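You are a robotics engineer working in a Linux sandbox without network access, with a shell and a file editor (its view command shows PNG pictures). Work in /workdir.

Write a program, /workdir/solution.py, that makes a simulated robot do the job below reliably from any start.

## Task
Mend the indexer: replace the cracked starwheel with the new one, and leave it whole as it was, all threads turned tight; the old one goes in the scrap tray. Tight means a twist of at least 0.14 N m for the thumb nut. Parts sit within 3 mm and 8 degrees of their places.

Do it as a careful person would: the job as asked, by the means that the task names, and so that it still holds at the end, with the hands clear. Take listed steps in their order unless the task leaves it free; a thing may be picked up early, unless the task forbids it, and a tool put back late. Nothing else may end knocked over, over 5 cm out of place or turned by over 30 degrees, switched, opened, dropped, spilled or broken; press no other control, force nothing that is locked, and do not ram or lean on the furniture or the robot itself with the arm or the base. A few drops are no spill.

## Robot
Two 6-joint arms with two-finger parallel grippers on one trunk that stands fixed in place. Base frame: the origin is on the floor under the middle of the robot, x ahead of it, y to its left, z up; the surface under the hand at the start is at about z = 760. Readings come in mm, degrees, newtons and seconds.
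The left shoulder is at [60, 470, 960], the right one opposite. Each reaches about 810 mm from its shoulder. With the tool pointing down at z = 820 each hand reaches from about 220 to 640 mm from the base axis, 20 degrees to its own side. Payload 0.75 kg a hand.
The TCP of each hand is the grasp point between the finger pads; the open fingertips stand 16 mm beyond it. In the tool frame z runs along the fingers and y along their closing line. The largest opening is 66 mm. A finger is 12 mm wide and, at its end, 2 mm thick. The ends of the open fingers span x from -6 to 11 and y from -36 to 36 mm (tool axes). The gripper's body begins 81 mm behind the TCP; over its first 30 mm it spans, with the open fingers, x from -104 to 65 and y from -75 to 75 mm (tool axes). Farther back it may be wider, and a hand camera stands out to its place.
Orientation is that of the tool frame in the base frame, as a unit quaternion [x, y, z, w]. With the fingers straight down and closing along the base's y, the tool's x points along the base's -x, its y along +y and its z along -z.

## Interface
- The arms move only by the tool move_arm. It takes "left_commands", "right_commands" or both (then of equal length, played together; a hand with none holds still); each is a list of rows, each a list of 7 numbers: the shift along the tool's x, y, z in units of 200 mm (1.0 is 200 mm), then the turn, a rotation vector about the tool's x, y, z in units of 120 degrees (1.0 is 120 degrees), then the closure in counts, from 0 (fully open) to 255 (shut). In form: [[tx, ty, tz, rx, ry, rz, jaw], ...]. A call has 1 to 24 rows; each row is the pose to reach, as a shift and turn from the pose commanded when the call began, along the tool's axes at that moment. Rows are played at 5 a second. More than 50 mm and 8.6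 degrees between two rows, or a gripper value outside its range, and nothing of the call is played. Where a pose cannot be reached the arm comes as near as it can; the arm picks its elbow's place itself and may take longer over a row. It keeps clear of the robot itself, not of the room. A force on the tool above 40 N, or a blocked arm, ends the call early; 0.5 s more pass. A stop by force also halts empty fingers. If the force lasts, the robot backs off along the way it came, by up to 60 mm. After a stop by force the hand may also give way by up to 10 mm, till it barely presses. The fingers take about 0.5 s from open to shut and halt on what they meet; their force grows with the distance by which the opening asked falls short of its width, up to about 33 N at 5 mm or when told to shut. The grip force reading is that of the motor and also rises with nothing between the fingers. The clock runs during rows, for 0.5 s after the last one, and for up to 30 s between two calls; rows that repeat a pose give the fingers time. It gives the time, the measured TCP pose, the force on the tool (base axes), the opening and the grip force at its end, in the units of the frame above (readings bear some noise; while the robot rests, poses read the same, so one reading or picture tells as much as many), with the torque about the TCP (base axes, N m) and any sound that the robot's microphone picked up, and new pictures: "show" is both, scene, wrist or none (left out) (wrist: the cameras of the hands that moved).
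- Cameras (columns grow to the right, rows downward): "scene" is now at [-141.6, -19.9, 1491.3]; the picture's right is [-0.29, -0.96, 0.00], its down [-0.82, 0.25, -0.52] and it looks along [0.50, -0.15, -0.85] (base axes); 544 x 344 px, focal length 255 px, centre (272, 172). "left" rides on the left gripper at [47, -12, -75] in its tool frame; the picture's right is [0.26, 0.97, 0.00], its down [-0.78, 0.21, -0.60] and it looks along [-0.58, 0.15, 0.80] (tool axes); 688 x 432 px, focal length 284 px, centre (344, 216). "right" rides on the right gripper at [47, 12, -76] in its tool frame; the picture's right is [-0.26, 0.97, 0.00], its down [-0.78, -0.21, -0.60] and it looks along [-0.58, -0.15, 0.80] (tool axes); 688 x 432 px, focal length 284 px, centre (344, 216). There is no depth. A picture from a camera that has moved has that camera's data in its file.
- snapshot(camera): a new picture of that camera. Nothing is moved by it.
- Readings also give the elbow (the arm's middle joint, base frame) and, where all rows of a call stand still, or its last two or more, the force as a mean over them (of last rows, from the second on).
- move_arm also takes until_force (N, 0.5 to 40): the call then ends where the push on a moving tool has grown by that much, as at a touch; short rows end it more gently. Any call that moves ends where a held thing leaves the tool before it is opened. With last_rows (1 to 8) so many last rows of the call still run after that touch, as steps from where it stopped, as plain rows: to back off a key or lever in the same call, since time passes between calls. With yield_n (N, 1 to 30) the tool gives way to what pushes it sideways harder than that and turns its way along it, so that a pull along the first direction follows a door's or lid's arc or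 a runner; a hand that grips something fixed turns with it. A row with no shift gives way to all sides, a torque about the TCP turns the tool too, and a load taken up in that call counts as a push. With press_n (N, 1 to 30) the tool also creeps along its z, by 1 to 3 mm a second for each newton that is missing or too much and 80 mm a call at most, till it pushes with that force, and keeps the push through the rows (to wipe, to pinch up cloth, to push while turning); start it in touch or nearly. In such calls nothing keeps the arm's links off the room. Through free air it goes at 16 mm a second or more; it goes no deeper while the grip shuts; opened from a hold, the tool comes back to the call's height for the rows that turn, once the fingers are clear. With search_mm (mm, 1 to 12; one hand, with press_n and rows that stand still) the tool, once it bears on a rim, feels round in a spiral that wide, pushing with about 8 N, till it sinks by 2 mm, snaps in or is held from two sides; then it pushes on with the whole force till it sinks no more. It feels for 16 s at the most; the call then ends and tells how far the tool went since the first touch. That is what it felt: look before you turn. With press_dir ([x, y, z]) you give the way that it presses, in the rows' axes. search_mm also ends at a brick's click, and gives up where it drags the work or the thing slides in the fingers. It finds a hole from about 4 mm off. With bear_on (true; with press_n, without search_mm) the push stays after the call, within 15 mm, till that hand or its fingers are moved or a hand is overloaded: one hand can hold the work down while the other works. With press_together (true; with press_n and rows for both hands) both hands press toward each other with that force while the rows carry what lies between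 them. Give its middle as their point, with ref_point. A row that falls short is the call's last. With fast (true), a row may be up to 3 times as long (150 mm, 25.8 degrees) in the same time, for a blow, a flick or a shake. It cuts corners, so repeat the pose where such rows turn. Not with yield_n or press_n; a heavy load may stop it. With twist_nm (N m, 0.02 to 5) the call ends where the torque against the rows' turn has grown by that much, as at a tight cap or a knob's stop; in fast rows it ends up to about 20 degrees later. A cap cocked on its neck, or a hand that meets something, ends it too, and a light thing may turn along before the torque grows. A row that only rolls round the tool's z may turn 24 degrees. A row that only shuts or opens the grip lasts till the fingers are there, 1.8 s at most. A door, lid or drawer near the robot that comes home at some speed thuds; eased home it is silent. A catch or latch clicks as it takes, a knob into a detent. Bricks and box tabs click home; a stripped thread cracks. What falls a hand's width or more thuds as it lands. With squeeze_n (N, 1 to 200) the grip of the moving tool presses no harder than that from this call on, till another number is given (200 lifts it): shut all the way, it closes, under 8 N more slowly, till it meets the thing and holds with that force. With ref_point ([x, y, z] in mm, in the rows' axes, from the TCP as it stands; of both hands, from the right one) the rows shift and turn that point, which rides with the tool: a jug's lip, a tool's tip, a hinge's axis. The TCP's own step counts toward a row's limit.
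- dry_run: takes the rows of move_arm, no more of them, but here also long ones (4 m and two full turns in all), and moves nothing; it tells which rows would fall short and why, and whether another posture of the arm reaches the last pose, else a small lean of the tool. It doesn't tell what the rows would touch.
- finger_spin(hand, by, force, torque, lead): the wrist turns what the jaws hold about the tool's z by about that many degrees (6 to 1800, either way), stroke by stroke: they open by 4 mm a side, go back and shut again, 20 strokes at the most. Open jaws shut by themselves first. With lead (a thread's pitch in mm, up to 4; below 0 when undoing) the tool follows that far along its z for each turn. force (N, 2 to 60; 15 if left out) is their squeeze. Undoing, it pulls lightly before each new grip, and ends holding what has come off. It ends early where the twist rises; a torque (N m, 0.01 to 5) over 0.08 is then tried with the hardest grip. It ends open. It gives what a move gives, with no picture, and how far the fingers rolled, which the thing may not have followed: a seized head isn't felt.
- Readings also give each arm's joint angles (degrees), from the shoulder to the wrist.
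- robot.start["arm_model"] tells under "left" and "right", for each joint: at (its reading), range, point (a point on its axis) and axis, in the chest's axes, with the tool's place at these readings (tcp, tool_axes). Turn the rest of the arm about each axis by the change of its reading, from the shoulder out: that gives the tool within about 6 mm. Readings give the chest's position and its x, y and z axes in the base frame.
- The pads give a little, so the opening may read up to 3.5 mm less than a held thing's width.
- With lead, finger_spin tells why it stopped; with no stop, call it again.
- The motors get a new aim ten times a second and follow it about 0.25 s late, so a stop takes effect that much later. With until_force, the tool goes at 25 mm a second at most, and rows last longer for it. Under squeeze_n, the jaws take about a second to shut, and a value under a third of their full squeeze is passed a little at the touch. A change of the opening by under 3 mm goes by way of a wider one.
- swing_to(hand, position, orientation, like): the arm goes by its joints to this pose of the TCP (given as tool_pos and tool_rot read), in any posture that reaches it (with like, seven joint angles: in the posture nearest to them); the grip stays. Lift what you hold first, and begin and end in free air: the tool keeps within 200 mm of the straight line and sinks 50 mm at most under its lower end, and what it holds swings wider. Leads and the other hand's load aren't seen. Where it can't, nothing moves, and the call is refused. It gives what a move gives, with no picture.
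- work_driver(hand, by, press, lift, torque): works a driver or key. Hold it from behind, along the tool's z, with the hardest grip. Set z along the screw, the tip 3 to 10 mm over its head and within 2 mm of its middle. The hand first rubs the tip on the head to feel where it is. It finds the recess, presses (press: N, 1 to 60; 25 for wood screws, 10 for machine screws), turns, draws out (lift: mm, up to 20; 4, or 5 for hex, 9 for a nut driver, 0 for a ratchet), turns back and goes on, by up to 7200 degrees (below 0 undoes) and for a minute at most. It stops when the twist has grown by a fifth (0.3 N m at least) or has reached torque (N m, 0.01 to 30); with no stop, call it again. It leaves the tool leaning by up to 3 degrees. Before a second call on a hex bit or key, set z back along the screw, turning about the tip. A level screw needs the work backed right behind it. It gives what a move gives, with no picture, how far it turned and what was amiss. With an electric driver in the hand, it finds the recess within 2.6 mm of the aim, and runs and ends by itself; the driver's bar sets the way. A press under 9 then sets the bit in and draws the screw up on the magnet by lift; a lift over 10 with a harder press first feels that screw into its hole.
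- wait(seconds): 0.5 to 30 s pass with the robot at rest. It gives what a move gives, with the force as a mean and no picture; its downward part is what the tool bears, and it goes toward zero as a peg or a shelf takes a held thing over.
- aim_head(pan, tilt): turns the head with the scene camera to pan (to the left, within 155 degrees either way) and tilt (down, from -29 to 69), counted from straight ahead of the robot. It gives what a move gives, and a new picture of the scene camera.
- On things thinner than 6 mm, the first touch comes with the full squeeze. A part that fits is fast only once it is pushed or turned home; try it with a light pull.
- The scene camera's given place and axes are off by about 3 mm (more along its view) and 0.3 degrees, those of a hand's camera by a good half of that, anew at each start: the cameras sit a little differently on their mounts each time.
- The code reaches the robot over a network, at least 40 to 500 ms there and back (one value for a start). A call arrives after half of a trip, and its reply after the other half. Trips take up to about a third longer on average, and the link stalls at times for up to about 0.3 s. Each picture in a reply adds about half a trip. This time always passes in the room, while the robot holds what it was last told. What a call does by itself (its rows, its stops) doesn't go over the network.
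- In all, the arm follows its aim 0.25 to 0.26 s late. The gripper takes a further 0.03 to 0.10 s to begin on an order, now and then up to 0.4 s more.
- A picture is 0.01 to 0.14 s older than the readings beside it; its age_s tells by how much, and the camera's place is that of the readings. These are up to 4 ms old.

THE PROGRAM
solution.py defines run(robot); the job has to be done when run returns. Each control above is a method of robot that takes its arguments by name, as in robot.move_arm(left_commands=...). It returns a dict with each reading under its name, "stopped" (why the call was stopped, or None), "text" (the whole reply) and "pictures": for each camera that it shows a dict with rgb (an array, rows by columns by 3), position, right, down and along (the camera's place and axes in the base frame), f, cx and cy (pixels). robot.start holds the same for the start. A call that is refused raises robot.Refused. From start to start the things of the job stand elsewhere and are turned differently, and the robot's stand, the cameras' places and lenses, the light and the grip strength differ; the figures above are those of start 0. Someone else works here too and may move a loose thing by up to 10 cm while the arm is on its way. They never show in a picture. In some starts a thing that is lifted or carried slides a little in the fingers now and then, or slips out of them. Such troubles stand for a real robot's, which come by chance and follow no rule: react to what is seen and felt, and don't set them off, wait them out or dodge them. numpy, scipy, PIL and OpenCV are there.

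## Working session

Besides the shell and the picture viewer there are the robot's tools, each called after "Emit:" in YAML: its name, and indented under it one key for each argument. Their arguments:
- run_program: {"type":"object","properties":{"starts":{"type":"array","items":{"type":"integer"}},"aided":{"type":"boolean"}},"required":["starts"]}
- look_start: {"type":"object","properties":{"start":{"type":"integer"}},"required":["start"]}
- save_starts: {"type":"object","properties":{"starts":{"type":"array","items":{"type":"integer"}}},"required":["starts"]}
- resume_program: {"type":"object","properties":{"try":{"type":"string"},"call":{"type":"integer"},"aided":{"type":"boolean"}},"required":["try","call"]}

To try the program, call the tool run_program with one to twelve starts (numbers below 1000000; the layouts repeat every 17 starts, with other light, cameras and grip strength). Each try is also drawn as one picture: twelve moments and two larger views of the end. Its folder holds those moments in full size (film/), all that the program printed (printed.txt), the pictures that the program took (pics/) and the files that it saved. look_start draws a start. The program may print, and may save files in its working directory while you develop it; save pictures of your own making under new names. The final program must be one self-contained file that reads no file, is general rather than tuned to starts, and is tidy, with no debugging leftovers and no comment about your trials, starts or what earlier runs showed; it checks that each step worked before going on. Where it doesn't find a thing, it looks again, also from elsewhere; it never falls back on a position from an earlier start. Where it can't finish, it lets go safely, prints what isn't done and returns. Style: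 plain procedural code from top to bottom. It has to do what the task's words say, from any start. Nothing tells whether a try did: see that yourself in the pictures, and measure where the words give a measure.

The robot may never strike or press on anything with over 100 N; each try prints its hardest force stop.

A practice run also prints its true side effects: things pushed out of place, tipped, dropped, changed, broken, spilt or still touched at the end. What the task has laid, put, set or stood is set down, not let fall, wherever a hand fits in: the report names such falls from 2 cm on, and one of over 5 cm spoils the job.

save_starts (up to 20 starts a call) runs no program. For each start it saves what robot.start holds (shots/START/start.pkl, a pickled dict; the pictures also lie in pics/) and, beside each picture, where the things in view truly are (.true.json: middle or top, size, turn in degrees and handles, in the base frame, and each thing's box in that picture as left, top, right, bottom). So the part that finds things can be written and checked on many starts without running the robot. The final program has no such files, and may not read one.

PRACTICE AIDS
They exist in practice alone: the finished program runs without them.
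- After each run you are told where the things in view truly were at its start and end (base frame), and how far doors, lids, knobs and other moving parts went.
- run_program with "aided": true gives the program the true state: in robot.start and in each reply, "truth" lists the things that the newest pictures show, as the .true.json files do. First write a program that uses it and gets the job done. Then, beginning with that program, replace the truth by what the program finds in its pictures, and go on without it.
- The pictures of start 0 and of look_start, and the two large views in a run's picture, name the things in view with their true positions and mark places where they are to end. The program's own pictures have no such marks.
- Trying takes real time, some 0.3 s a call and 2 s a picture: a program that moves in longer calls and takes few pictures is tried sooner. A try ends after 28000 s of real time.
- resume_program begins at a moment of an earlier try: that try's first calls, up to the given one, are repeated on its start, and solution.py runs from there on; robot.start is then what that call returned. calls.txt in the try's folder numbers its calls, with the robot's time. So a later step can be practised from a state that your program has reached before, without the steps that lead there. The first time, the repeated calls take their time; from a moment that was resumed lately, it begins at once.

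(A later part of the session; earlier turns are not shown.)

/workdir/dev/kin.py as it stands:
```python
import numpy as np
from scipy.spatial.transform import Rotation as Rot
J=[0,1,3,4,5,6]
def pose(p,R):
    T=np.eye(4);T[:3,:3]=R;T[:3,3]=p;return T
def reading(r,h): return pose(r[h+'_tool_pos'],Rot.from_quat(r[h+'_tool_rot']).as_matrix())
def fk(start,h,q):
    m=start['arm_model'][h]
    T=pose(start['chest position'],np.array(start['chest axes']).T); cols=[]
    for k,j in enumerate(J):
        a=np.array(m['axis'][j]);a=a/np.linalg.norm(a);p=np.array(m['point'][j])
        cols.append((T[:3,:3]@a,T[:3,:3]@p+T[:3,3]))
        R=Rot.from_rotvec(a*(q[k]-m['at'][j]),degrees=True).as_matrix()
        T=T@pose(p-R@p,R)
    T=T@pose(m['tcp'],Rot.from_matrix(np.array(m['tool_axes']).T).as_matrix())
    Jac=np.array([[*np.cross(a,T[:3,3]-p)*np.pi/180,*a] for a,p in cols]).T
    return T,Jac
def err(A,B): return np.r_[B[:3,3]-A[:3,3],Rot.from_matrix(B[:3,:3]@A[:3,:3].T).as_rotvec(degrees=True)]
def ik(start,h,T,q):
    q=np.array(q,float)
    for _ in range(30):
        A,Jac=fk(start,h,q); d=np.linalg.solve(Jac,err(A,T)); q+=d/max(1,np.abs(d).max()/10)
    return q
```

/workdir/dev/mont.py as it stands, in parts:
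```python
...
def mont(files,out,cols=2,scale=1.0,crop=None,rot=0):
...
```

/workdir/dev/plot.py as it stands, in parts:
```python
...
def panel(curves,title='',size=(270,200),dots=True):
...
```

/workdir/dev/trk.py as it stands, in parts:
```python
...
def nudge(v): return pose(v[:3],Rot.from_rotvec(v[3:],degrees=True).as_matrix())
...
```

```bash
cd /workdir; cat dev/ctl.py; cat dev/e2.py; cat dev/e3.py; cat dev/build_exp.sh; cat dev/mont.py
```

```text
DOWN=pose([0,0,0],np.diag([-1.,1,-1]))
BAND=np.array([.22,.78,.22,.06,.05,.2])
def call(rig,name,**kw):
    rig['now']={**rig['now'],**getattr(rig['robot'],name)(**kw)}
    return rig['now']
def tool(rig,h): return reading(rig['now'],h)
def joints(rig,h):
    q=np.array(rig['now'][h+'_joint angles'])[J]; A,Jac=fk(rig['start'],h,q); w=np.array([1/.15]*3+[1/.06]*3)
    return q+np.linalg.lstsq(np.vstack([Jac*w[:,None],np.eye(6)/.04]),np.r_[err(A,tool(rig,h))*w,np.zeros(6)],rcond=None)[0]
def solve(rig,h,T,q):
    q=q.copy()
    for _ in range(40):
        A,Jac=fk(rig['start'],h,q); e=err(A,T)
        if np.abs(e).max()<.01: break
        d=np.linalg.solve(Jac.T@Jac+1e-4*np.eye(6),Jac.T@e); q+=d/max(1,np.abs(d).max()/5); q[2]=max(q[2],6)
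    return q
def row(A,B,jaw): return [*map(float,offset(A,B)/[200,200,200,120,120,120]),jaw]
def counts(width): return int(np.clip(round(255*(1-width/66)),0,255))
def move(rig,h,T,step=25,**kw):
    arm=rig[h]; q0=joints(rig,h); A=fk(rig['start'],h,q0)[0]
    v=offset(tool(rig,h),T)
    n=int(min(22,max(np.linalg.norm(v[:3])/step,np.linalg.norm(v[3:])/6)+1))
    s=arm['strain'].copy(); base=fk(rig['start'],h,q0+s)[0]; q=q0; rows=[]
    for k in range(1,n+1):
        nq=solve(rig,h,A@nudge(v*k/n),q); d=nq-q; q=nq
        s+=(BAND*np.sign(d)-s)*np.clip(np.abs(d)/.08,0,1)
        rows.append(row(base,fk(rig['start'],h,q+s)[0],arm['jaw']))
    r=call(rig,'move_arm',**{h+'_commands':rows+rows[-1:]},**kw)
    arm['strain']=np.clip(q+s-joints(rig,h),-BAND,BAND) if n==1 else s
    e=err(T,tool(rig,h))
    print('   move',h,n,np.round(T[:3,3],1),'err',np.round(e,1),r['stopped'] or '',r[h+'_contact_force'],r[h+'_grip_width'])
    return e
def trim(rig,h,T):
    arm=rig[h]; q=joints(rig,h); Jac=fk(rig['start'],h,q)[1]; s=arm['strain']
    w=np.array([1,1,.6,.8,.8,1.5])
    d=np.linalg.lstsq(np.vstack([Jac*w[:,None],np.diag([3,4,1.5,.8,.8,.5])]),np.r_[err(tool(rig,h),T)*w,np.zeros(6)],rcond=None)[0]
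    t=s+(.8*BAND*np.sign(d)-s)*np.clip(np.abs(d)/.15,0,1)*(np.abs(.8*BAND)>s*np.sign(d))
    r=call(rig,'move_arm',**{h+'_commands':[row(fk(rig['start'],h,q+s)[0],fk(rig['start'],h,q+d+t)[0],arm['jaw'])]})
    arm['strain']=np.clip(q+d+t-joints(rig,h),-BAND,BAND)
    e=err(T,tool(rig,h))
    print('     trim',np.round(e,1),r[h+'_contact_force'])
    return e
def settle(rig,h,T,tol=.6,tries=8,step=25):
    e=move(rig,h,T,step)
    for _ in range(tries):
        if np.linalg.norm(e[:2])<tol and abs(e[2])<max(1,tol) and np.linalg.norm(e[3:])<max(tol,1): break
        e=move(rig,h,T,step) if np.linalg.norm(e[:3])>3 else trim(rig,h,T)
    return e
def jaws(rig,h,width,n=3,**kw):
    rig[h]['jaw']=counts(width)
    r=call(rig,'move_arm',**{h+'_commands':[[0,0,0,0,0,0,rig[h]['jaw']]]*n},**kw)
    print('   jaws',width,r[h+'_grip_width'],r[h+'_gripper_force'],r[h+'_tool_pos'])
    return r[h+'_grip_width']
FLINES=np.array([[[7.5,.1,16.6],[1,0,16.4]],[[8.34,4.51,14],[14.23,15.7,-14]],[[-2.57,.3,14],[-18.23,4.56,-30]]])
def finger_edges(w):
    P=[];D=[]
    for (a,b),n in zip(FLINES,[8,20,24]):
        t=np.linspace(0,1,n)[:,None]
        for s in(-1,1):
            P.append((a+t*(b-a)+[0,w/2,0])*[1,s,1]);D.append(np.tile((b-a)/np.linalg.norm(b-a)*[1,s,1],(n,1)))
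    return np.vstack(P),np.vstack(D)
def calibrate(r,h):
    v=make_view(r,h); E=finger_edges(v['width'])
    T,q,n=fit(v,None,v['tool'],[3,3,3,.02,.02,.02],reaches=(14,12,10,8,6,4,3,2,2),edge_fn=lambda T:E)
    print('mount',h,np.round(offset(v['tool'],T),2),q)
    return inv(T)@v['pose']
def look(rig,h):
    r=call(rig,'snapshot',camera=h)
    return make_view(r,h,rig[h]['mount'])
def new_rig(robot):
    rig=dict(robot=robot,start=robot.start,now=robot.start)
    for h in('left','right'): rig[h]=dict(strain=np.zeros(6),jaw=0,mount=calibrate(robot.start,h))
    return rig
def truth(rig,name):
    for t in rig['now'].get('truth',[]):
        if t['name']==name and 'size' in t and 'centre' in t: return t
class Logged:
    def __init__(s,robot): s.robot=robot; s.log=[]; s.start=robot.start; s.Refused=robot.Refused
    def __getattr__(s,name):
        def f(**kw):
            r=getattr(s.robot,name)(**kw); s.log.append((name,kw,r)); return r
        return f
def run(robot):
    import pickle
    np.set_printoptions(precision=2,suppress=True,linewidth=200)
    L=Logged(robot)
    try: main(L)
    finally: pickle.dump((robot.start,L.log),open('log.pkl','wb'))
def roll(rig,h,deg,rate=20,dz=0,**kw):
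    n=int(abs(deg)/rate+.999)
    rows=[[0,0,dz*(k+1)/n/200,0,0,deg*(k+1)/n/120,rig[h]['jaw']] for k in range(n)]
    A=tool(rig,h)
    r=call(rig,'move_arm',**{h+'_commands':rows},**kw)
    rig[h]['strain'][5]=-BAND[5]*np.sign(deg)*(1 if h=='left' else -1)
    print('   roll',deg,offset(A,tool(rig,h)),r['stopped'] or '',r[h+'_wrist_torque'],r[h+'_grip_width'],r.get('sound',''))
def main(robot):
    rig=new_rig(robot); h='left'
    c=[t for t in robot.start['truth'] if t['name']=='thumb nut'][0]['centre']
    T=shift(c[0],c[1],760); M=full_model(G); M0=M[:-2]; N=nut_model(G)
    move(rig,'right',shift(260,-300,980)@DOWN)
    move(rig,h,T@shift(-35,0,150)@DOWN)
    v=look(rig,h)
    gs=[shift(z=dz)@T@turn('z',a) for a in(-4,0,4) for dz in(-12,0,12)]
    T,q,n=max((fit(v,M,U,[20,20,20,6,6,6]) for U in search(v,M,gs,44)),key=lambda f:f[1]); print(q,n,T[:3,3])
    settle(rig,h,T@shift(0,0,110)@DOWN,1.)
    jaws(rig,h,38)
    T,q,n=fit(look(rig,h),M,T,[5,5,5,2,2,2]); print(q,n,T[:3,3])
    z=0
    for k in range(30):
        settle(rig,h,T@shift(0,0,84+z)@turn('z',-100)@DOWN,.9,step=5)
        if k%3==0:
            v=look(rig,h); U=T@shift(z=64+z)
            T,q,n=fit(v,M0,T,[5,5,5,2,2,2],blockers=[(N,U)])
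            U,q2,n2=fit(v,N,T@shift(z=64+z),[.3,.3,5,.2,.2,1])
            z=offset(T,U)[2]-64
            print(k,q,n,T[:3,3],'nut',offset(T,U),q2,truth(rig,'thumb nut'))
        jaws(rig,h,0,3)
        roll(rig,h,-120,20 if k else 8)
        A=tool(rig,h)
        e=move(rig,h,A@shift(z=-7))
        if e[2]>-2.5: break
        move(rig,h,A)
        jaws(rig,h,38,2)
        roll(rig,h,120)
    move(rig,h,T@shift(0,0,84+z+25)@DOWN,step=8)
    look(rig,h); print(truth(rig,'thumb nut'))
    move(rig,h,T@shift(-40,0,84+z+25)@DOWN)
    look(rig,h); print(truth(rig,'thumb nut'))
import pickle
def resumed(robot,run):
    st,L=pickle.load(open(f'/workdir/runs/{run}/log.pkl','rb'))
    if 'arm_model' not in st: st=pickle.load(open('/workdir/shots/%s/start.pkl'%run.split('start')[1],'rb'))
    rig=dict(robot=robot,start=st,now={**st,**robot.start})
    for h in('left','right'): rig[h]=dict(strain=np.zeros(6),jaw=0,mount=calibrate(st,h))
    return rig
def main(robot):
    rig=resumed(robot,'007_start0'); h='left'; rig[h]['jaw']=255
    call(rig,'wait',seconds=.5)
    T=shift(412.48,14.98,757.77)@nudge([0,0,0,2.15,-1.45,-3.1])
    B=base_model(G); W=wheel_model(G); C=collar_model(G); N=nut_model(G)
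    def site(T,extra,held=()):
        v=look(rig,h); T,q,n=fit(v,B+extra,T,[4,4,4,1.5,1.5,1.5],blockers=held); print('site',round(q,2),n,T[:3,3]); return v,T
    def touch(U):
        settle(rig,h,U@shift(z=-6),1.5,step=15)
        e=move(rig,h,U@shift(z=3),step=2); print('touch',e)
    full=lifted(W,31)+lifted(C,51)
    settle(rig,h,T@shift(-110,30,110)@DOWN,3)
    v,T=site(T,full)
    touch(T@shift(-110,30,20)@DOWN)
    jaws(rig,h,44); look(rig,h); print(truth(rig,'thumb nut'))
    move(rig,h,T@shift(-110,30,70)@DOWN); look(rig,h)
    move(rig,h,T@shift(-110,30,115)@DOWN)
    settle(rig,h,T@shift(-20,0,110)@DOWN,2); v,T=site(T,full)
    settle(rig,h,T@shift(0,0,51+18)@DOWN,step=8); v,T=site(T,full)
    jaws(rig,h,0)
    for z in (10,20,35):
        move(rig,h,T@shift(0,0,51+18+z)@DOWN,step=4); print(truth(rig,'thrust collar'))
    look(rig,h); print(truth(rig,'thrust collar'))
    move(rig,h,T@shift(-110,-30,105)@DOWN)
    v,T=site(T,lifted(W,31))
    touch(T@shift(-110,-30,18)@DOWN)
    jaws(rig,h,44); look(rig,h); print(truth(rig,'thrust collar'))
    move(rig,h,T@shift(-110,-30,70)@DOWN); look(rig,h)
    move(rig,h,T@shift(-110,-30,115)@DOWN)
    settle(rig,h,T@shift(-20,0,110)@DOWN,2); v,T=site(T,lifted(W,31))
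    settle(rig,h,T@shift(0,0,31+26)@DOWN,step=8); v,T=site(T,lifted(W,31))
    jaws(rig,h,0)
    for z in (12,24,36,55):
        move(rig,h,T@shift(0,0,31+26+z)@DOWN,step=4); look(rig,h); print(truth(rig,'cracked starwheel'))
    move(rig,h,T@shift(-90,158,115)@DOWN); look(rig,h)
    touch(T@shift(-90,158,30)@DOWN); look(rig,h)
    jaws(rig,h,44); look(rig,h); print(truth(rig,'cracked starwheel'))
    move(rig,h,T@shift(-90,158,115)@DOWN); look(rig,h)
    move(rig,h,T@shift(-30,0,130)@DOWN); look(rig,h)
    move(rig,h,T@shift(0,0,105)@DOWN); look(rig,h)
    move(rig,h,T@shift(-50,0,100)@turn('y',-30)@DOWN); look(rig,h)
    move(rig,h,T@shift(-30,0,100)@turn('y',-45)@DOWN); look(rig,h)
    move(rig,h,T@shift(-30,0,130)@DOWN); look(rig,h)
    move(rig,h,T@shift(-130,0,110)@DOWN); look(rig,h)
    move(rig,h,T@shift(-170,0,45)@turn('y',-30)@DOWN); look(rig,h)
    move(rig,h,T@shift(-130,0,110)@DOWN)
#!/bin/bash
cd /workdir/dev; (cat kin.py; grep -v '^from kin' trk.py; cat ctl.py $1) > ../solution.py
import sys
from PIL import Image
def mont(files,out,cols=2,scale=1.0,crop=None,rot=0):
    ims=[Image.open(f).convert('RGB') if isinstance(f,str) else Image.fromarray(f) for f in files]
    if crop: ims=[i.crop(crop) for i in ims]
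    if rot: ims=[i.rotate(rot) for i in ims]
    ims=[i.resize((int(i.width*scale),int(i.height*scale)),Image.LANCZOS) for i in ims]
    w=max(i.width for i in ims);h=max(i.height for i in ims)
    W=Image.new('RGB',(w*cols,h*((len(ims)+cols-1)//cols)))
    for k,i in enumerate(ims): W.paste(i,((k%cols)*w,(k//cols)*h))
    W.save(out)
```

View /workdir/runs/008_start0/film.png

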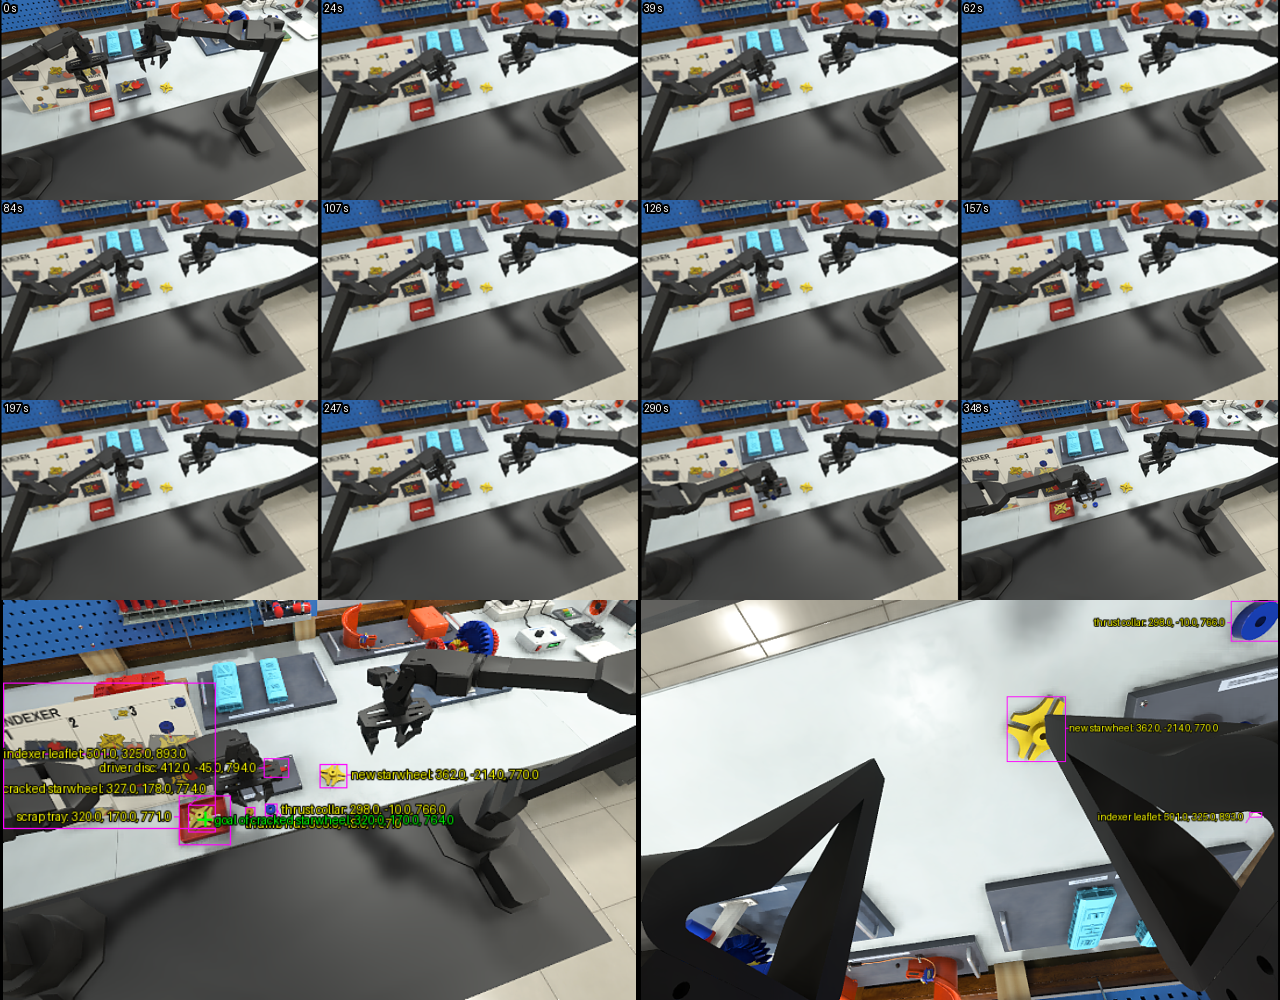

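```bash
cd /workdir; cat runs/008_start0/printed.txt | cut -c1-220 | head -120; cat shots/0/pics/*scene.true.json | head -60
```

```text
mount left [ 0.07 -0.88 -3.69 -0.   -0.    0.  ] 0.9903846153846154
mount right [ 0.57  0.44  1.24 -0.   -0.    0.  ] 0.9903846153846154
   move left 4 [301.4  46.9 866.1] err [ 0.6 -0.6  6.7 -0.6 -0.6 -0.1]  [4.5, -8.8, -1.8] 23.4
   move left 1 [301.4  46.9 866.1] err [ 1.   0.8  0.1 -0.2 -0.2  0.2]  [-2.1, 1.0, 2.0] 23.4
site 0.44 359 [414.99  12.14 756.62]
   move left 6 [306.6  47.5 782.7] err [-0.2 -1.  -0.1  0.1 -0.2  0.6]  [-0.2, 0.0, 1.4] 23.1
   move left 5 [306.8  48.  773.7] err [ 0.3 -1.2  7.7 -0.   0.1 -0.1]  [-1.8, 1.9, 11.4] 23.1
touch [ 0.34 -1.17  7.67 -0.04  0.07 -0.07]
   jaws 44 43.9 0.1 [307.1, 47.4, 775.5]
{'name': 'thumb nut', 'centre': [305.0, 48.0, 767.0], 'size': [25.0, 25.0, 14.0], 'yaw': 136.0, 'tilt': 0, 'foot_top_z': [760.0, 774.0]}
   move left 3 [306.   45.5 826.7] err [-1.3  2.6 -2.9  0.4  0.3 -0.1]  [-0.7, -0.3, -4.2] 44.2
   move left 2 [305.3  43.4 871.6] err [-0.3  0.8  0.3  0.3 -0.2 -0.1]  [-0.2, 0.9, -4.1] 44.2
   move left 4 [393.4   8.3 866.3] err [ 0.9 -0.5 -1.6 -0.2 -0.   0.2]  [-8.1, 11.5, -0.4] 44.2
site 0.89 885 [414.27  14.9  759.29]
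   move left 6 [412.5  12.5 828.2] err [-1.6 -0.8 -0.9  0.3  0.5 -0.2]  [-5.5, 5.4, 1.1] 44.2
     trim [ 0.  -1.2 -1.   0.2 -0.  -0.3] [-0.9, 1.1, -0.6]
     trim [-0.3  0.3 -0.9  0.4  0.2  0.1] [-0.1, -1.4, -1.0]
site 0.8 668 [412.4   14.3  758.72]
   jaws 0 28.9 32.8 [412.6, 12.0, 827.1]
   move left 3 [410.4  11.3 837.6] err [ 1.5  0.8 -0.7  0.  -0.2  0.2]  [1.0, -1.6, -4.5] 28.9
{'name': 'thrust collar', 'centre': [410.0, 12.0, 827.0], 'size': [30.0, 30.0, 12.0], 'yaw': -90.0, 'tilt': 0, 'foot_top_z': [821.0, 833.0]}
   move left 3 [410.2  10.9 847.6] err [ 0.7  1.8  0.3  0.  -0.   0.3]  [1.5, -2.0, -5.1] 28.9
{'name': 'thrust collar', 'centre': [408.0, 13.0, 838.0], 'size': [30.0, 30.0, 12.0], 'yaw': -90.0, 'tilt': 0, 'foot_top_z': [832.0, 844.0]}
   move left 4 [409.8  10.3 862.6] err [-1.3 -1.5  6.8 -0.1  0.2 -0.1]  [-5.7, 8.4, -2.2] 28.9
{'name': 'thrust collar', 'centre': [406.0, 9.0, 860.0], 'size': [30.0, 30.0, 12.0], 'yaw': -91.0, 'tilt': 0, 'foot_top_z': [853.0, 866.0]}
{'name': 'thrust collar', 'centre': [406.0, 9.0, 860.0], 'size': [30.0, 30.0, 12.0], 'yaw': -91.0, 'tilt': 0, 'foot_top_z': [853.0, 866.0]}
   move left 5 [298.3 -13.5 859.9] err [-1.5  0.3 -3.1  0.  -0.2 -0.7]  [5.2, -10.8, -1.4] 28.9
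site 0.25 638 [413.03  13.63 761.44]
   move left 5 [300.9 -10.2 782.3] err [ 3.  -0.5  1.5 -0.2  0.   0.7]  [-0.2, -1.0, 2.0] 28.9
   move left 1 [300.9 -10.2 782.3] err [-1.5 -0.3 -1.1  0.1  0.  -0.3]  [4.7, -8.6, -4.0] 28.9
     trim [-0.6  0.7 -1.   0.3 -0.2 -0.5] [2.6, -4.8, -3.0]
   move left 5 [301.1  -9.9 773.3] err [-0.1 -0.9  2.8 -0.2 -0.3 -0.1]  [-0.9, -0.5, 6.7] 28.9
touch [-0.09 -0.88  2.82 -0.16 -0.31 -0.12]
   jaws 44 43.7 0.0 [301.0, -10.1, 775.1]
{'name': 'thrust collar', 'centre': [298.0, -10.0, 766.0], 'size': [30.0, 30.0, 12.0], 'yaw': -90.0, 'tilt': 0, 'foot_top_z': [760.0, 772.0]}
   move left 3 [299.9 -11.7 828.2] err [-1.   3.4 -4.   0.5  0.2  0.2]  [-0.7, 0.7, -3.7] 43.7
   move left 2 [298.9 -13.1 873.2] err [-0.8  0.4 -0.6 -0.2 -0.1  0.1]  [-0.8, 1.2, -4.0] 43.7
   move left 4 [390.7  11.3 871. ] err [ 1.7  0.9  0.1 -0.2  0.3  0.2]  [-7.9, 11.7, -0.9] 43.7
site 0.9 854 [414.07  15.22 759.04]
   move left 8 [412.5  13.2 816. ] err [-0.3 -2.9 -0.3 -0.  -0.  -0.5]  [-4.9, 7.4, 0.1] 43.7
     trim [-1.5 -1.1  0.1  0.6  0.3 -0.2] [-7.0, 8.7, -0.6]
     trim [-1.4 -1.   0.4  0.6  0.3 -0.1] [-6.6, 8.5, 0.0]
     trim [ 1.3 -0.8  2.2  0.3  0.1  0.1] [-4.1, 4.8, 1.5]
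     trim [ 1.3  0.7  0.4  0.8 -0.   0.2] [-6.1, 8.2, 0.3]
     trim [-0.2  0.4 -1.2  0.7  0.5  0.3] [-5.0, 6.9, 0.4]
     trim [ 1.3 -1.4 -0.9  0.2  0.1  0.1] [2.3, -4.2, -0.6]
     trim [ 1.1 -1.2 -1.1  0.2  0.1  0.1] [7.7, -10.2, -0.4]
     trim [-1.7  2.  -0.8  1.1  1.  -0.1] [-2.4, 3.1, -2.1]
site 0.81 632 [412.19  13.87 758.56]
   jaws 0 22.9 33.4 [410.3, 12.1, 817.5]
   move left 3 [410.5  11.2 827.5] err [-0.3  1.  -3.6  0.1  0.3 -0.1]  [9.7, -13.8, -3.0] 22.9
{'name': 'cracked starwheel', 'centre': [410.0, 12.0, 809.0], 'size': [69.0, 69.0, 20.0], 'yaw': -91.0, 'tilt': 1, 'foot_top_z': [798.0, 820.0]}
   move left 4 [410.2  10.7 839.5] err [-0.1  1.6 -2.4  0.2  0.3  0. ]  [0.7, -2.1, -4.9] 22.9
{'name': 'cracked starwheel', 'centre': [410.0, 12.0, 822.0], 'size': [69.0, 69.0, 20.0], 'yaw': -91.0, 'tilt': 1, 'foot_top_z': [811.0, 833.0]}
   move left 4 [409.9  10.2 851.5] err [ 0.9  2.6  1.   0.3 -0.2  0.1]  [0.4, 0.7, -2.7] 22.9
{'name': 'cracked starwheel', 'centre': [411.0, 13.0, 837.0], 'size': [69.0, 69.0, 20.0], 'yaw': -91.0, 'tilt': 1, 'foot_top_z': [827.0, 848.0]}
   move left 5 [409.5   9.5 870.4] err [-0.4  0.2 -3.6  0.1  0.1  0. ]  [-6.0, 7.9, -1.7] 22.9
{'name': 'cracked starwheel', 'centre': [409.0, 10.0, 852.0], 'size': [69.0, 69.0, 20.0], 'yaw': -91.0, 'tilt': 1, 'foot_top_z': [841.0, 862.0]}
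   move left 8 [328.4 172.1 877.9] err [ 1.7 -3.1  7.5 -1.3 -0.7  0.2]  [4.1, -6.6, -0.3] 22.9
   move left 6 [330.3 175.2 798.9] err [-1.4  1.5 -2.5  0.4  0.5 -0.1]  [-0.7, -0.9, 1.9] 22.9
   move left 1 [330.3 175.2 798.9] err [ 0.7  0.7  1.7  0.2 -0.4  0. ]  [2.4, -1.9, -2.7] 22.9
     trim [ 1.3 -1.2  1.6 -0.4 -0.6 -0. ] [2.3, -2.0, -0.1]
     trim [-0.5 -0.5  0.8 -0.3 -0.3  0.1] [1.9, -3.3, -0.5]
   move left 5 [330.5 175.5 790. ] err [-2.2  1.1  0.   0.2  0.3  0.1]  [-3.7, 2.8, 1.4] 22.9
touch [-2.19  1.07  0.05  0.24  0.29  0.13]
   jaws 44 43.7 0.1 [328.4, 176.5, 789.5]
{'name': 'cracked starwheel', 'centre': [327.0, 178.0, 774.0], 'size': [69.0, 69.0, 20.0], 'yaw': -89.0, 'tilt': 0, 'foot_top_z': [764.0, 784.0]}
   move left 4 [328.4 172.1 877.9] err [-0.1  1.3  0.9 -0.1 -0.2  0.1]  [0.3, 1.3, -4.1] 43.7
   move left 7 [379.1  10.5 887.8] err [ 0.2  0.2 -3.8  0.5  0.3  0. ]  [-5.8, 9.1, -0.2] 43.7
   move left 2 [409.6   9.8 863.4] err [0.1 0.2 0.1 0.2 0.1 0.5]  [-8.3, 11.8, -0.2] 43.7
   move left 6 [359.8  12.8 857.3] err [-0.5 -3.1  3.8 -0.8 -0.5 -0.8]  [4.5, -9.0, -1.9] 43.7
   move left 3 [379.8  11.6 857.8] err [ 1.8  0.2 -1.1  0.3  0.   0.3]  [0.5, -1.6, 3.0] 43.7
   move left 8 [379.1  10.5 887.8] err [-1.1  4.1 -2.3  0.2  0.4  0.1]  [-7.6, 10.4, -1.6] 43.7
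   move left 5 [279.8  16.9 865.6] err [-0.1 -3.7  2.  -0.5 -0.6 -0.6]  [4.9, -9.3, -1.5] 43.7
   move left 5 [241.4  21.7 799.8] err [2.4 0.4 1.9 0.2 0.4 0.1]  [0.7, -2.0, 2.8] 43.7
   move left 5 [279.8  16.9 865.6] err [-0.2  3.2 -3.4  0.2  0.3  0. ]  [-3.4, 5.9, 0.8] 43.7
{"time_s": 0.0, "things": [{"name": "new starwheel", "centre": [362.0, -214.0, 770.0], "size": [69.0, 69.0, 20.0], "yaw": 16.0, "tilt": 0, "foot_top_z": [760.0, 780.0], "box": [272, 141, 295, 161]}, {"name": "thrust collar", "centre": [410.0, 12.0, 817.0], "size": [30.0, 30.0, 12.0], "yaw": -90.0, "tilt": 0, "foot_top_z": [811.0, 823.0], "box": [209, 142, 219, 151]}, {"name": "thumb nut", "centre": [410.0, 12.0, 831.0], "size": [25.0, 25.0, 14.0], "yaw": -90.0, "tilt": 0, "foot_top_z": [824.0, 838.0], "box": [209, 139, 217, 147]}, {"name": "cracked starwheel", "centre": [410.0, 12.0, 801.0], "size": [69.0, 69.0, 20.0], "yaw": -90.0, "tilt": 0, "foot_top_z": [791.0, 811.0], "box": [204, 141, 227, 160]}, {"name": "scrap tray", "top": [320.0, 170.0, 764.0], "size": [116.0, 106.0], "yaw": -90.0}, {"name": "driver disc", "centre": [412.0, -45.0, 794.0], "moves": "turns", "axis": [0.0, 0.0, 1.0], "pivot": [410.0, -44.0, 791.0], "now": 0.0, "shut_open": [0.0, 360.0], "box": [223, 136, 245, 154]}, {"name": "scrap tray", "centre": [320.0, 170.0, 771.0], "size": [125.0, 115.0, 22.0], "yaw": -90.0, "tilt": 0, "foot_top_z": [760.0, 782.0], "box": [151, 168, 195, 210]}, {"name": "indexer leaflet", "centre": [501.0, 325.0, 893.0], "size": [420.0, 193.0, 265.0], "yaw": -90.0, "tilt": 0, "foot_top_z": [760.0, 1025.0], "box": [0, 71, 188, 196]}]}
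```

```bash
cd /workdir/dev; for f in an2.py an3.py an4.py plot.py; do echo "== $f"; cat $f; done; ls ../runs/*/log.pkl; python3 -c "
import pickle
st,L=pickle.load(open('../runs/007_start0/log.pkl','rb'))
print(len(L)); print(L[5][0],L[5][1]); r=L[5][2]; print({k:v for k,v in r.items() if k not in('pictures','truth')})
print(st['arm_model'])
"
```

```text
== an2.py
import pickle
from kin import *
from plot import *
from mont import mont
def fused(st,r,h):
    q0=np.array(r[h+'_joint angles'])[J]; A,Jac=fk(st,h,q0); w=np.array([1/.15]*3+[1/.05]*3)
    return q0+np.linalg.lstsq(np.vstack([Jac*w[:,None],np.eye(6)/.04]),np.r_[err(A,reading(r,h))*w,np.zeros(6)],rcond=None)[0]
ims=[]
for h in('left','right'):
    C=[[] for _ in range(6)];D=[[] for _ in range(6)]
    for s in(0,5,6,15):
        st=pickle.load(open(f'/workdir/shots/{s}/start.pkl','rb'))
        L=[l for l in pickle.load(open(f'/workdir/runs/004_start{s}/log.pkl','rb')) if l[0]==h]
        c=np.array([l[1] for l in L]); q=np.array([fused(st,l[3],h)-l[2] for l in L])
        tau=np.array([fk(st,h,l[2]+l[1])[1].T@np.r_[np.array(l[3][h+'_contact_force'])*.18/np.pi,l[3][h+'_wrist_torque']] for l in L])
        for j in range(6): C[j].append((c[:,j],c[:,j]-q[:,j])); D[j].append((c[:,j],tau[:,j]))
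    ims+=[panel(C[j],f'{h} j{j} c-q vs c') for j in range(6)]+[panel(D[j],f'{h} j{j} tau vs c') for j in range(6)]
mont(ims,'/workdir/pics/a.png',6)
== an3.py
import pickle
from kin import *
np.set_printoptions(precision=2,suppress=True,linewidth=200,floatmode='fixed',sign=' ')
for s in(0,15):
    st=pickle.load(open(f'/workdir/shots/{s}/start.pkl','rb'))
    L=[l for l in pickle.load(open(f'/workdir/runs/004_start{s}/log.pkl','rb')) if l[0]=='right']
    for l in L[-10:]:
        r=l[3];print(r['time'],r['right_tool_pos'],r['right_tool_rot'],r['right_joint angles'],err(fk(st,'right',l[1]+l[2])[0],reading(r,'right')))
== an4.py
import pickle,sys
from trk import *
from kin import *
from plot import *
from mont import mont
np.set_printoptions(precision=2,suppress=True,linewidth=200,floatmode='fixed',sign=' ')
def fused(st,r,h):
    q0=np.array(r[h+'_joint angles'])[J]; A,Jac=fk(st,h,q0); w=np.array([1/.15]*3+[1/.05]*3)
    return q0+np.linalg.lstsq(np.vstack([Jac*w[:,None],np.eye(6)/.04]),np.r_[err(A,reading(r,h))*w,np.zeros(6)],rcond=None)[0]
st,L=pickle.load(open('/workdir/runs/007_start0/log.pkl','rb'))
h='left'; C=reading(st,h); out=[]
for n,kw,r in L:
    if n=='move_arm' and h+'_commands' in kw:
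        C=C@nudge(np.array(kw[h+'_commands'][-1][:6])*[200,200,200,120,120,120])
        q=fused(st,r,h); c=ik(st,h,C,q)
        out.append((c,q,r[h+'_grip_width']>30,r['time']))
c,q,free,t=map(np.array,zip(*out))
sl=slice(5,110)
ims=[panel([(t[sl],c[sl,j]),(t[sl],q[sl,j]),(t[sl],c[sl,j]-q[sl,j]+q[sl,j].min()-1*(j>0))],f'j{j} c red q green, diff blue',(1600,230)) for j in (0,1,2,3,4)]
mont(ims,'/workdir/pics/a.png',1)
== plot.py
import numpy as np, cv2
COL=[(220,0,0),(0,150,0),(0,0,220),(200,0,200),(0,160,160),(120,120,0)]
def panel(curves,title='',size=(270,200),dots=True):
    W,H=size; im=np.full((H,W,3),255,np.uint8)
    X=np.concatenate([c[0] for c in curves]);Y=np.concatenate([c[1] for c in curves])
    x0,x1,y0,y1=X.min(),X.max()+1e-6,Y.min(),Y.max()+1e-6
    f=lambda x,y:(int(35+(W-45)*(x-x0)/(x1-x0)),int(H-18-(H-36)*(y-y0)/(y1-y0)))
    cv2.rectangle(im,f(x0,y0),f(x1,y1),(200,200,200))
    if y0<0<y1: cv2.line(im,f(x0,0),f(x1,0),(200,200,200))
    for k,(x,y) in enumerate(curves):
        P=[f(a,b) for a,b in zip(x,y)]
        for a,b in zip(P,P[1:]): cv2.line(im,a,b,COL[k%6],1,cv2.LINE_AA)
        if dots:
            for a in P: cv2.circle(im,a,2,COL[k%6],-1)
    T=lambda s,p:cv2.putText(im,s,p,0,.36,(0,0,0),1,cv2.LINE_AA)
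    T(title,(40,12));T('%.2f'%y1,(0,22));T('%.2f'%y0,(0,H-18));T('%.2f'%x0,(30,H-4));T('%.2f'%x1,(W-40,H-4))
    return im
../runs/002_start0/log.pkl
../runs/003_start0/log.pkl
../runs/004_start0/log.pkl
../runs/004_start15/log.pkl
../runs/004_start5/log.pkl
../runs/004_start6/log.pkl
../runs/005_start0/log.pkl
../runs/006_start0/log.pkl
../runs/007_start0/log.pkl
../runs/008_start0/log.pkl
216
move_arm {'left_commands': [[0.019589334062167153, -0.0018805576783344335, 0.04812598007250074, -0.008372214376416385, 0.008579042308761055, -0.001225893166648317, 0], [0.019589334062167153, -0.0018805576783344335, 0.04812598007250074, -0.008372214376416385, 0.008579042308761055, -0.001225893166648317, 0]]}
{'stopped': None, 'text': "time: 8.5\nleft_tool_pos: [411.6, 13.3, 871.1]\nleft_tool_rot: [0.029, 0.999, 0.02, 0.013]\nleft_contact_force: [-7.6, 10.9, -1.5]\nleft_wrist_torque: [-0.04, -0.12, 0.0]\nleft_grip_width: 66.0\nleft_gripper_force: 0.2\nleft_joint angles: [53.3, 55.0, 0.0, 37.4, -2.5, 88.5, 50.1]\nleft_elbow: [227.1, 246.0, 1083.0]\nright_tool_pos: [258.8, -299.1, 981.3]\nright_tool_rot: [-0.001, 1.0, 0.007, 0.003]\nright_contact_force: [2.5, 2.5, 1.1]\nright_wrist_torque: [-0.03, -0.02, -0.06]\nright_grip_width: 66.0\nright_gripper_force: 0.1\nright_joint angles: [40.4, -16.6, 0.0, 122.8, 0.4, 73.1, 40.1]\nright_elbow: [38.1, -488.8, 1264.9]\nleft joints allow a turn about the tool's z of: [220.0, -120.0]\nchest position: [-0.1, 0.0, 959.9]\nchest axes: [[1.0, 0.0, 0.0], [0.0, 1.0, 0.0], [0.0, 0.0, 1.0]]\nhead pan, tilt: [-16.9, 58.5]", 'time': 8.5, 'left_tool_pos': [411.6, 13.3, 871.1], 'left_tool_rot': [0.029, 0.999, 0.02, 0.013], 'left_contact_force': [-7.6, 10.9, -1.5], 'left_wrist_torque': [-0.04, -0.12, 0.0], 'left_grip_width': 66.0, 'left_gripper_force': 0.2,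 'left_joint angles': [53.3, 55.0, 0.0, 37.4, -2.5, 88.5, 50.1], 'left_elbow': [227.1, 246.0, 1083.0], 'right_tool_pos': [258.8, -299.1, 981.3], 'right_tool_rot': [-0.001, 1.0, 0.007, 0.003], 'right_contact_force': [2.5, 2.5, 1.1], 'right_wrist_torque': [-0.03, -0.02, -0.06], 'right_grip_width': 66.0, 'right_gripper_force': 0.1, 'right_joint angles': [40.4, -16.6, 0.0, 122.8, 0.4, 73.1, 40.1], 'right_elbow': [38.1, -488.8, 1264.9], "left joints allow a turn about the tool's z of": [220.0, -120.0], 'chest position': [-0.1, 0.0, 959.9], 'chest axes': [[1.0, 0.0, 0.0], [0.0, 1.0, 0.0], [0.0, 0.0, 1.0]], 'head pan, tilt': [-16.9, 58.5]}
{'left': {'at': [52.24, 18.35, 0.0, 76.74, 0.1, 86.25, 51.88], 'range': [[-175.0, 175.0], [-104.0, 70.0], [0.0, 0.0], [2.0, 178.0], [-175.0, 175.0], [-105.0, 126.0], [-175.0, 175.0]], 'point': [[60.0, 470.0, -48.1], [60.0, 470.0, 0.0], [60.0, 470.0, 0.0], [152.5, 350.6, 266.0], [274.4, 193.2, 248.2], [335.4, 114.4, 239.4], [333.8, 116.2, 134.7]], 'axis': [[0.0, 0.0, -1.0], [0.7906, 0.6124, 0.0], [0.0, 0.0, 0.0], [0.7906, 0.6124, 0.0], [-0.61, 0.7875, 0.0887], [0.7905, 0.6125, -0.0018], [0.0158, -0.0174, 0.9997]], 'slides': [False, False, False, False, False, False, False], 'tcp': [332.4, 117.9, 39.7], 'tool_axes': [[-0.9999, 0.0053, 0.0151], [0.0055, 0.9998, 0.0173], [-0.015, 0.0174, -0.9997]]}, 'right': {'at': [51.5, 14.79, 0.0, 81.81, 0.07, 84.57, 51.24], 'range': [[-175.0, 175.0], [-104.0, 70.0], [0.0, 0.0], [2.0, 178.0], [-175.0, 175.0], [-105.0, 126.0], [-175.0, 175.0]], 'point': [[60.0, -470.0, -48.0], [60.0, -470.0, 0.0], [60.0, -470.0, 0.0], [143.5, -365.0, 274.9], [267.2, -209.5, 251.8], [329.1, -131.8, 240.3], [327.6, -133.4, 135.6]], 'axis': [[0.0, 0.0, 1.0], [-0.7826, 0.6226, 0.0], [0.0, 0.0, 0.0], [-0.7826, 0.6226, 0.0], [0.6184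, 0.7774, -0.115], [-0.7825, 0.6227, 0.0013], [-0.0138, -0.0153, -0.9998]], 'slides': [False, False, False, False, False, False, False], 'tcp': [326.4, -134.8, 40.6], 'tool_axes': [[-0.9999, -0.0034, 0.0131], [-0.0036, 0.9999, -0.0153], [-0.013, -0.0153, -0.9998]]}}
```

```bash
cd /workdir/dev; cat > an5.py <<'E'
import pickle,sys
from trk import *
from kin import *
from plot import *
from mont import mont
np.set_printoptions(precision=2,suppress=True,linewidth=200,floatmode='fixed',sign=' ')
def fused(st,r,h):
    q0=np.array(r[h+'_joint angles'])[J]; A,Jac=fk(st,h,q0); w=np.array([1/.15]*3+[1/.05]*3)
    return q0+np.linalg.lstsq(np.vstack([Jac*w[:,None],np.eye(6)/.04]),np.r_[err(A,reading(r,h))*w,np.zeros(6)],rcond=None)[0]
st,L=pickle.load(open('/workdir/runs/007_start0/log.pkl','rb'))
L+=pickle.load(open('/workdir/runs/008_start0/log.pkl','rb'))[1]
h='left'; C=reading(st,h); out=[]
for n,kw,r in L:
    if n=='move_arm' and h+'_commands' in kw:
        C=C@nudge(np.array(kw[h+'_commands'][-1][:6])*[200,200,200,120,120,120])
        q=fused(st,r,h); c=ik(st,h,C,q)
        Jac=fk(st,h,q)[1]
        tau=Jac.T@np.r_[np.array(r[h+'_contact_force'])*.18/np.pi,r[h+'_wrist_torque']]
        out.append((c,q,tau,r[h+'_grip_width']>30,r['time']))
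c,q,tau,free,t=map(np.array,zip(*out))
k=np.where(free)[0]; k1=k[t[k]<266]; k2=k[t[k]>266]
def pan(j):
    im=panel([((c-q)[k1,j],tau[k1,j]),((c-q)[k2,j],tau[k2,j])],f'j{j} tau vs c-q',(520,400))
    return im
mont([pan(j) for j in range(6)],'/workdir/pics/a.png',3)
for j in range(6):
    A=np.c_[(c-q)[k1,j],np.ones(len(k1))]; p=np.linalg.lstsq(A,tau[k1,j],rcond=None)[0]; print(j,p,np.std(A@p-tau[k1,j]),np.std(A@p-tau[k1,j])/abs(p[0]))
E
python3 an5.py
```

```text
0 [-0.57 -0.03] 0.27485176208251455 0.4850356612905344
1 [ 0.33  0.63] 1.0275851880602371 3.158550607133321
2 [-1.49  1.32] 2.0318505020748074 1.3617330937601526
3 [-0.17  0.01] 0.11625072413744265 0.6937605179347784
4 [-2.21 -1.19] 1.7961120312153351 0.814325535210128
5 [-0.15 -0.02] 0.03909805521324874 0.2672439667060546
```

View /workdir/pics/a.png

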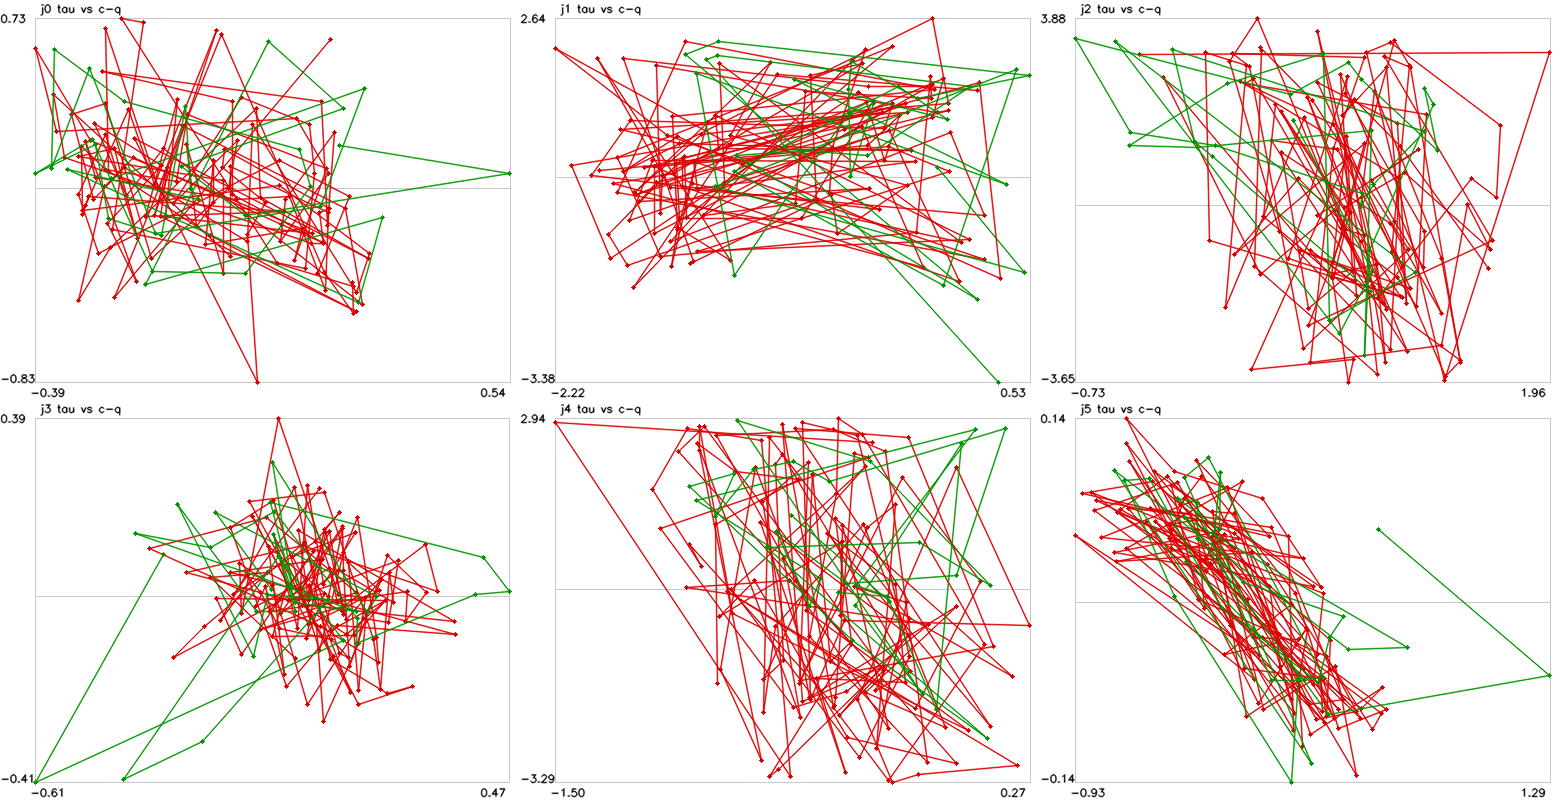

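```bash
cd /workdir/dev; sed -i 's/tau=Jac.T@np.r_\[np.array(r\[h+._contact_force.\])\*.18\/np.pi,r\[h+._wrist_torque.\]\]/F=np.array(r[h+"_contact_force"]); tau=Jac.T@np.r_[F*.18\/np.pi,np.cross(-.2*reading(r,h)[:3,2],F)]; tau[3:]=(Jac[3:].T@r[h+"_wrist_torque"])[3:]/' an5.py; grep tau= an5.py; python3 an5.py
```

```text
        F=np.array(r[h+"_contact_force"]); tau=Jac.T@np.r_[F*.18/np.pi,np.cross(-.2*reading(r,h)[:3,2],F)]; tau[3:]=(Jac[3:].T@r[h+"_wrist_torque"])[3:]
0 [-0.54 -0.02] 0.2793083145091546 0.5128549812786313
1 [-1.67 -1.14] 0.5463131180342932 0.3267929666858489
2 [-0.21  0.36] 0.38868624288060594 1.8182503157981256
3 [-0.14  0.00] 0.04675591661226968 0.34027827276576944
4 [ 0.03  0.01] 0.058704883865630934 1.9068578743943048
5 [-0.15 -0.02] 0.03907930348406781 0.2671887095346983
```

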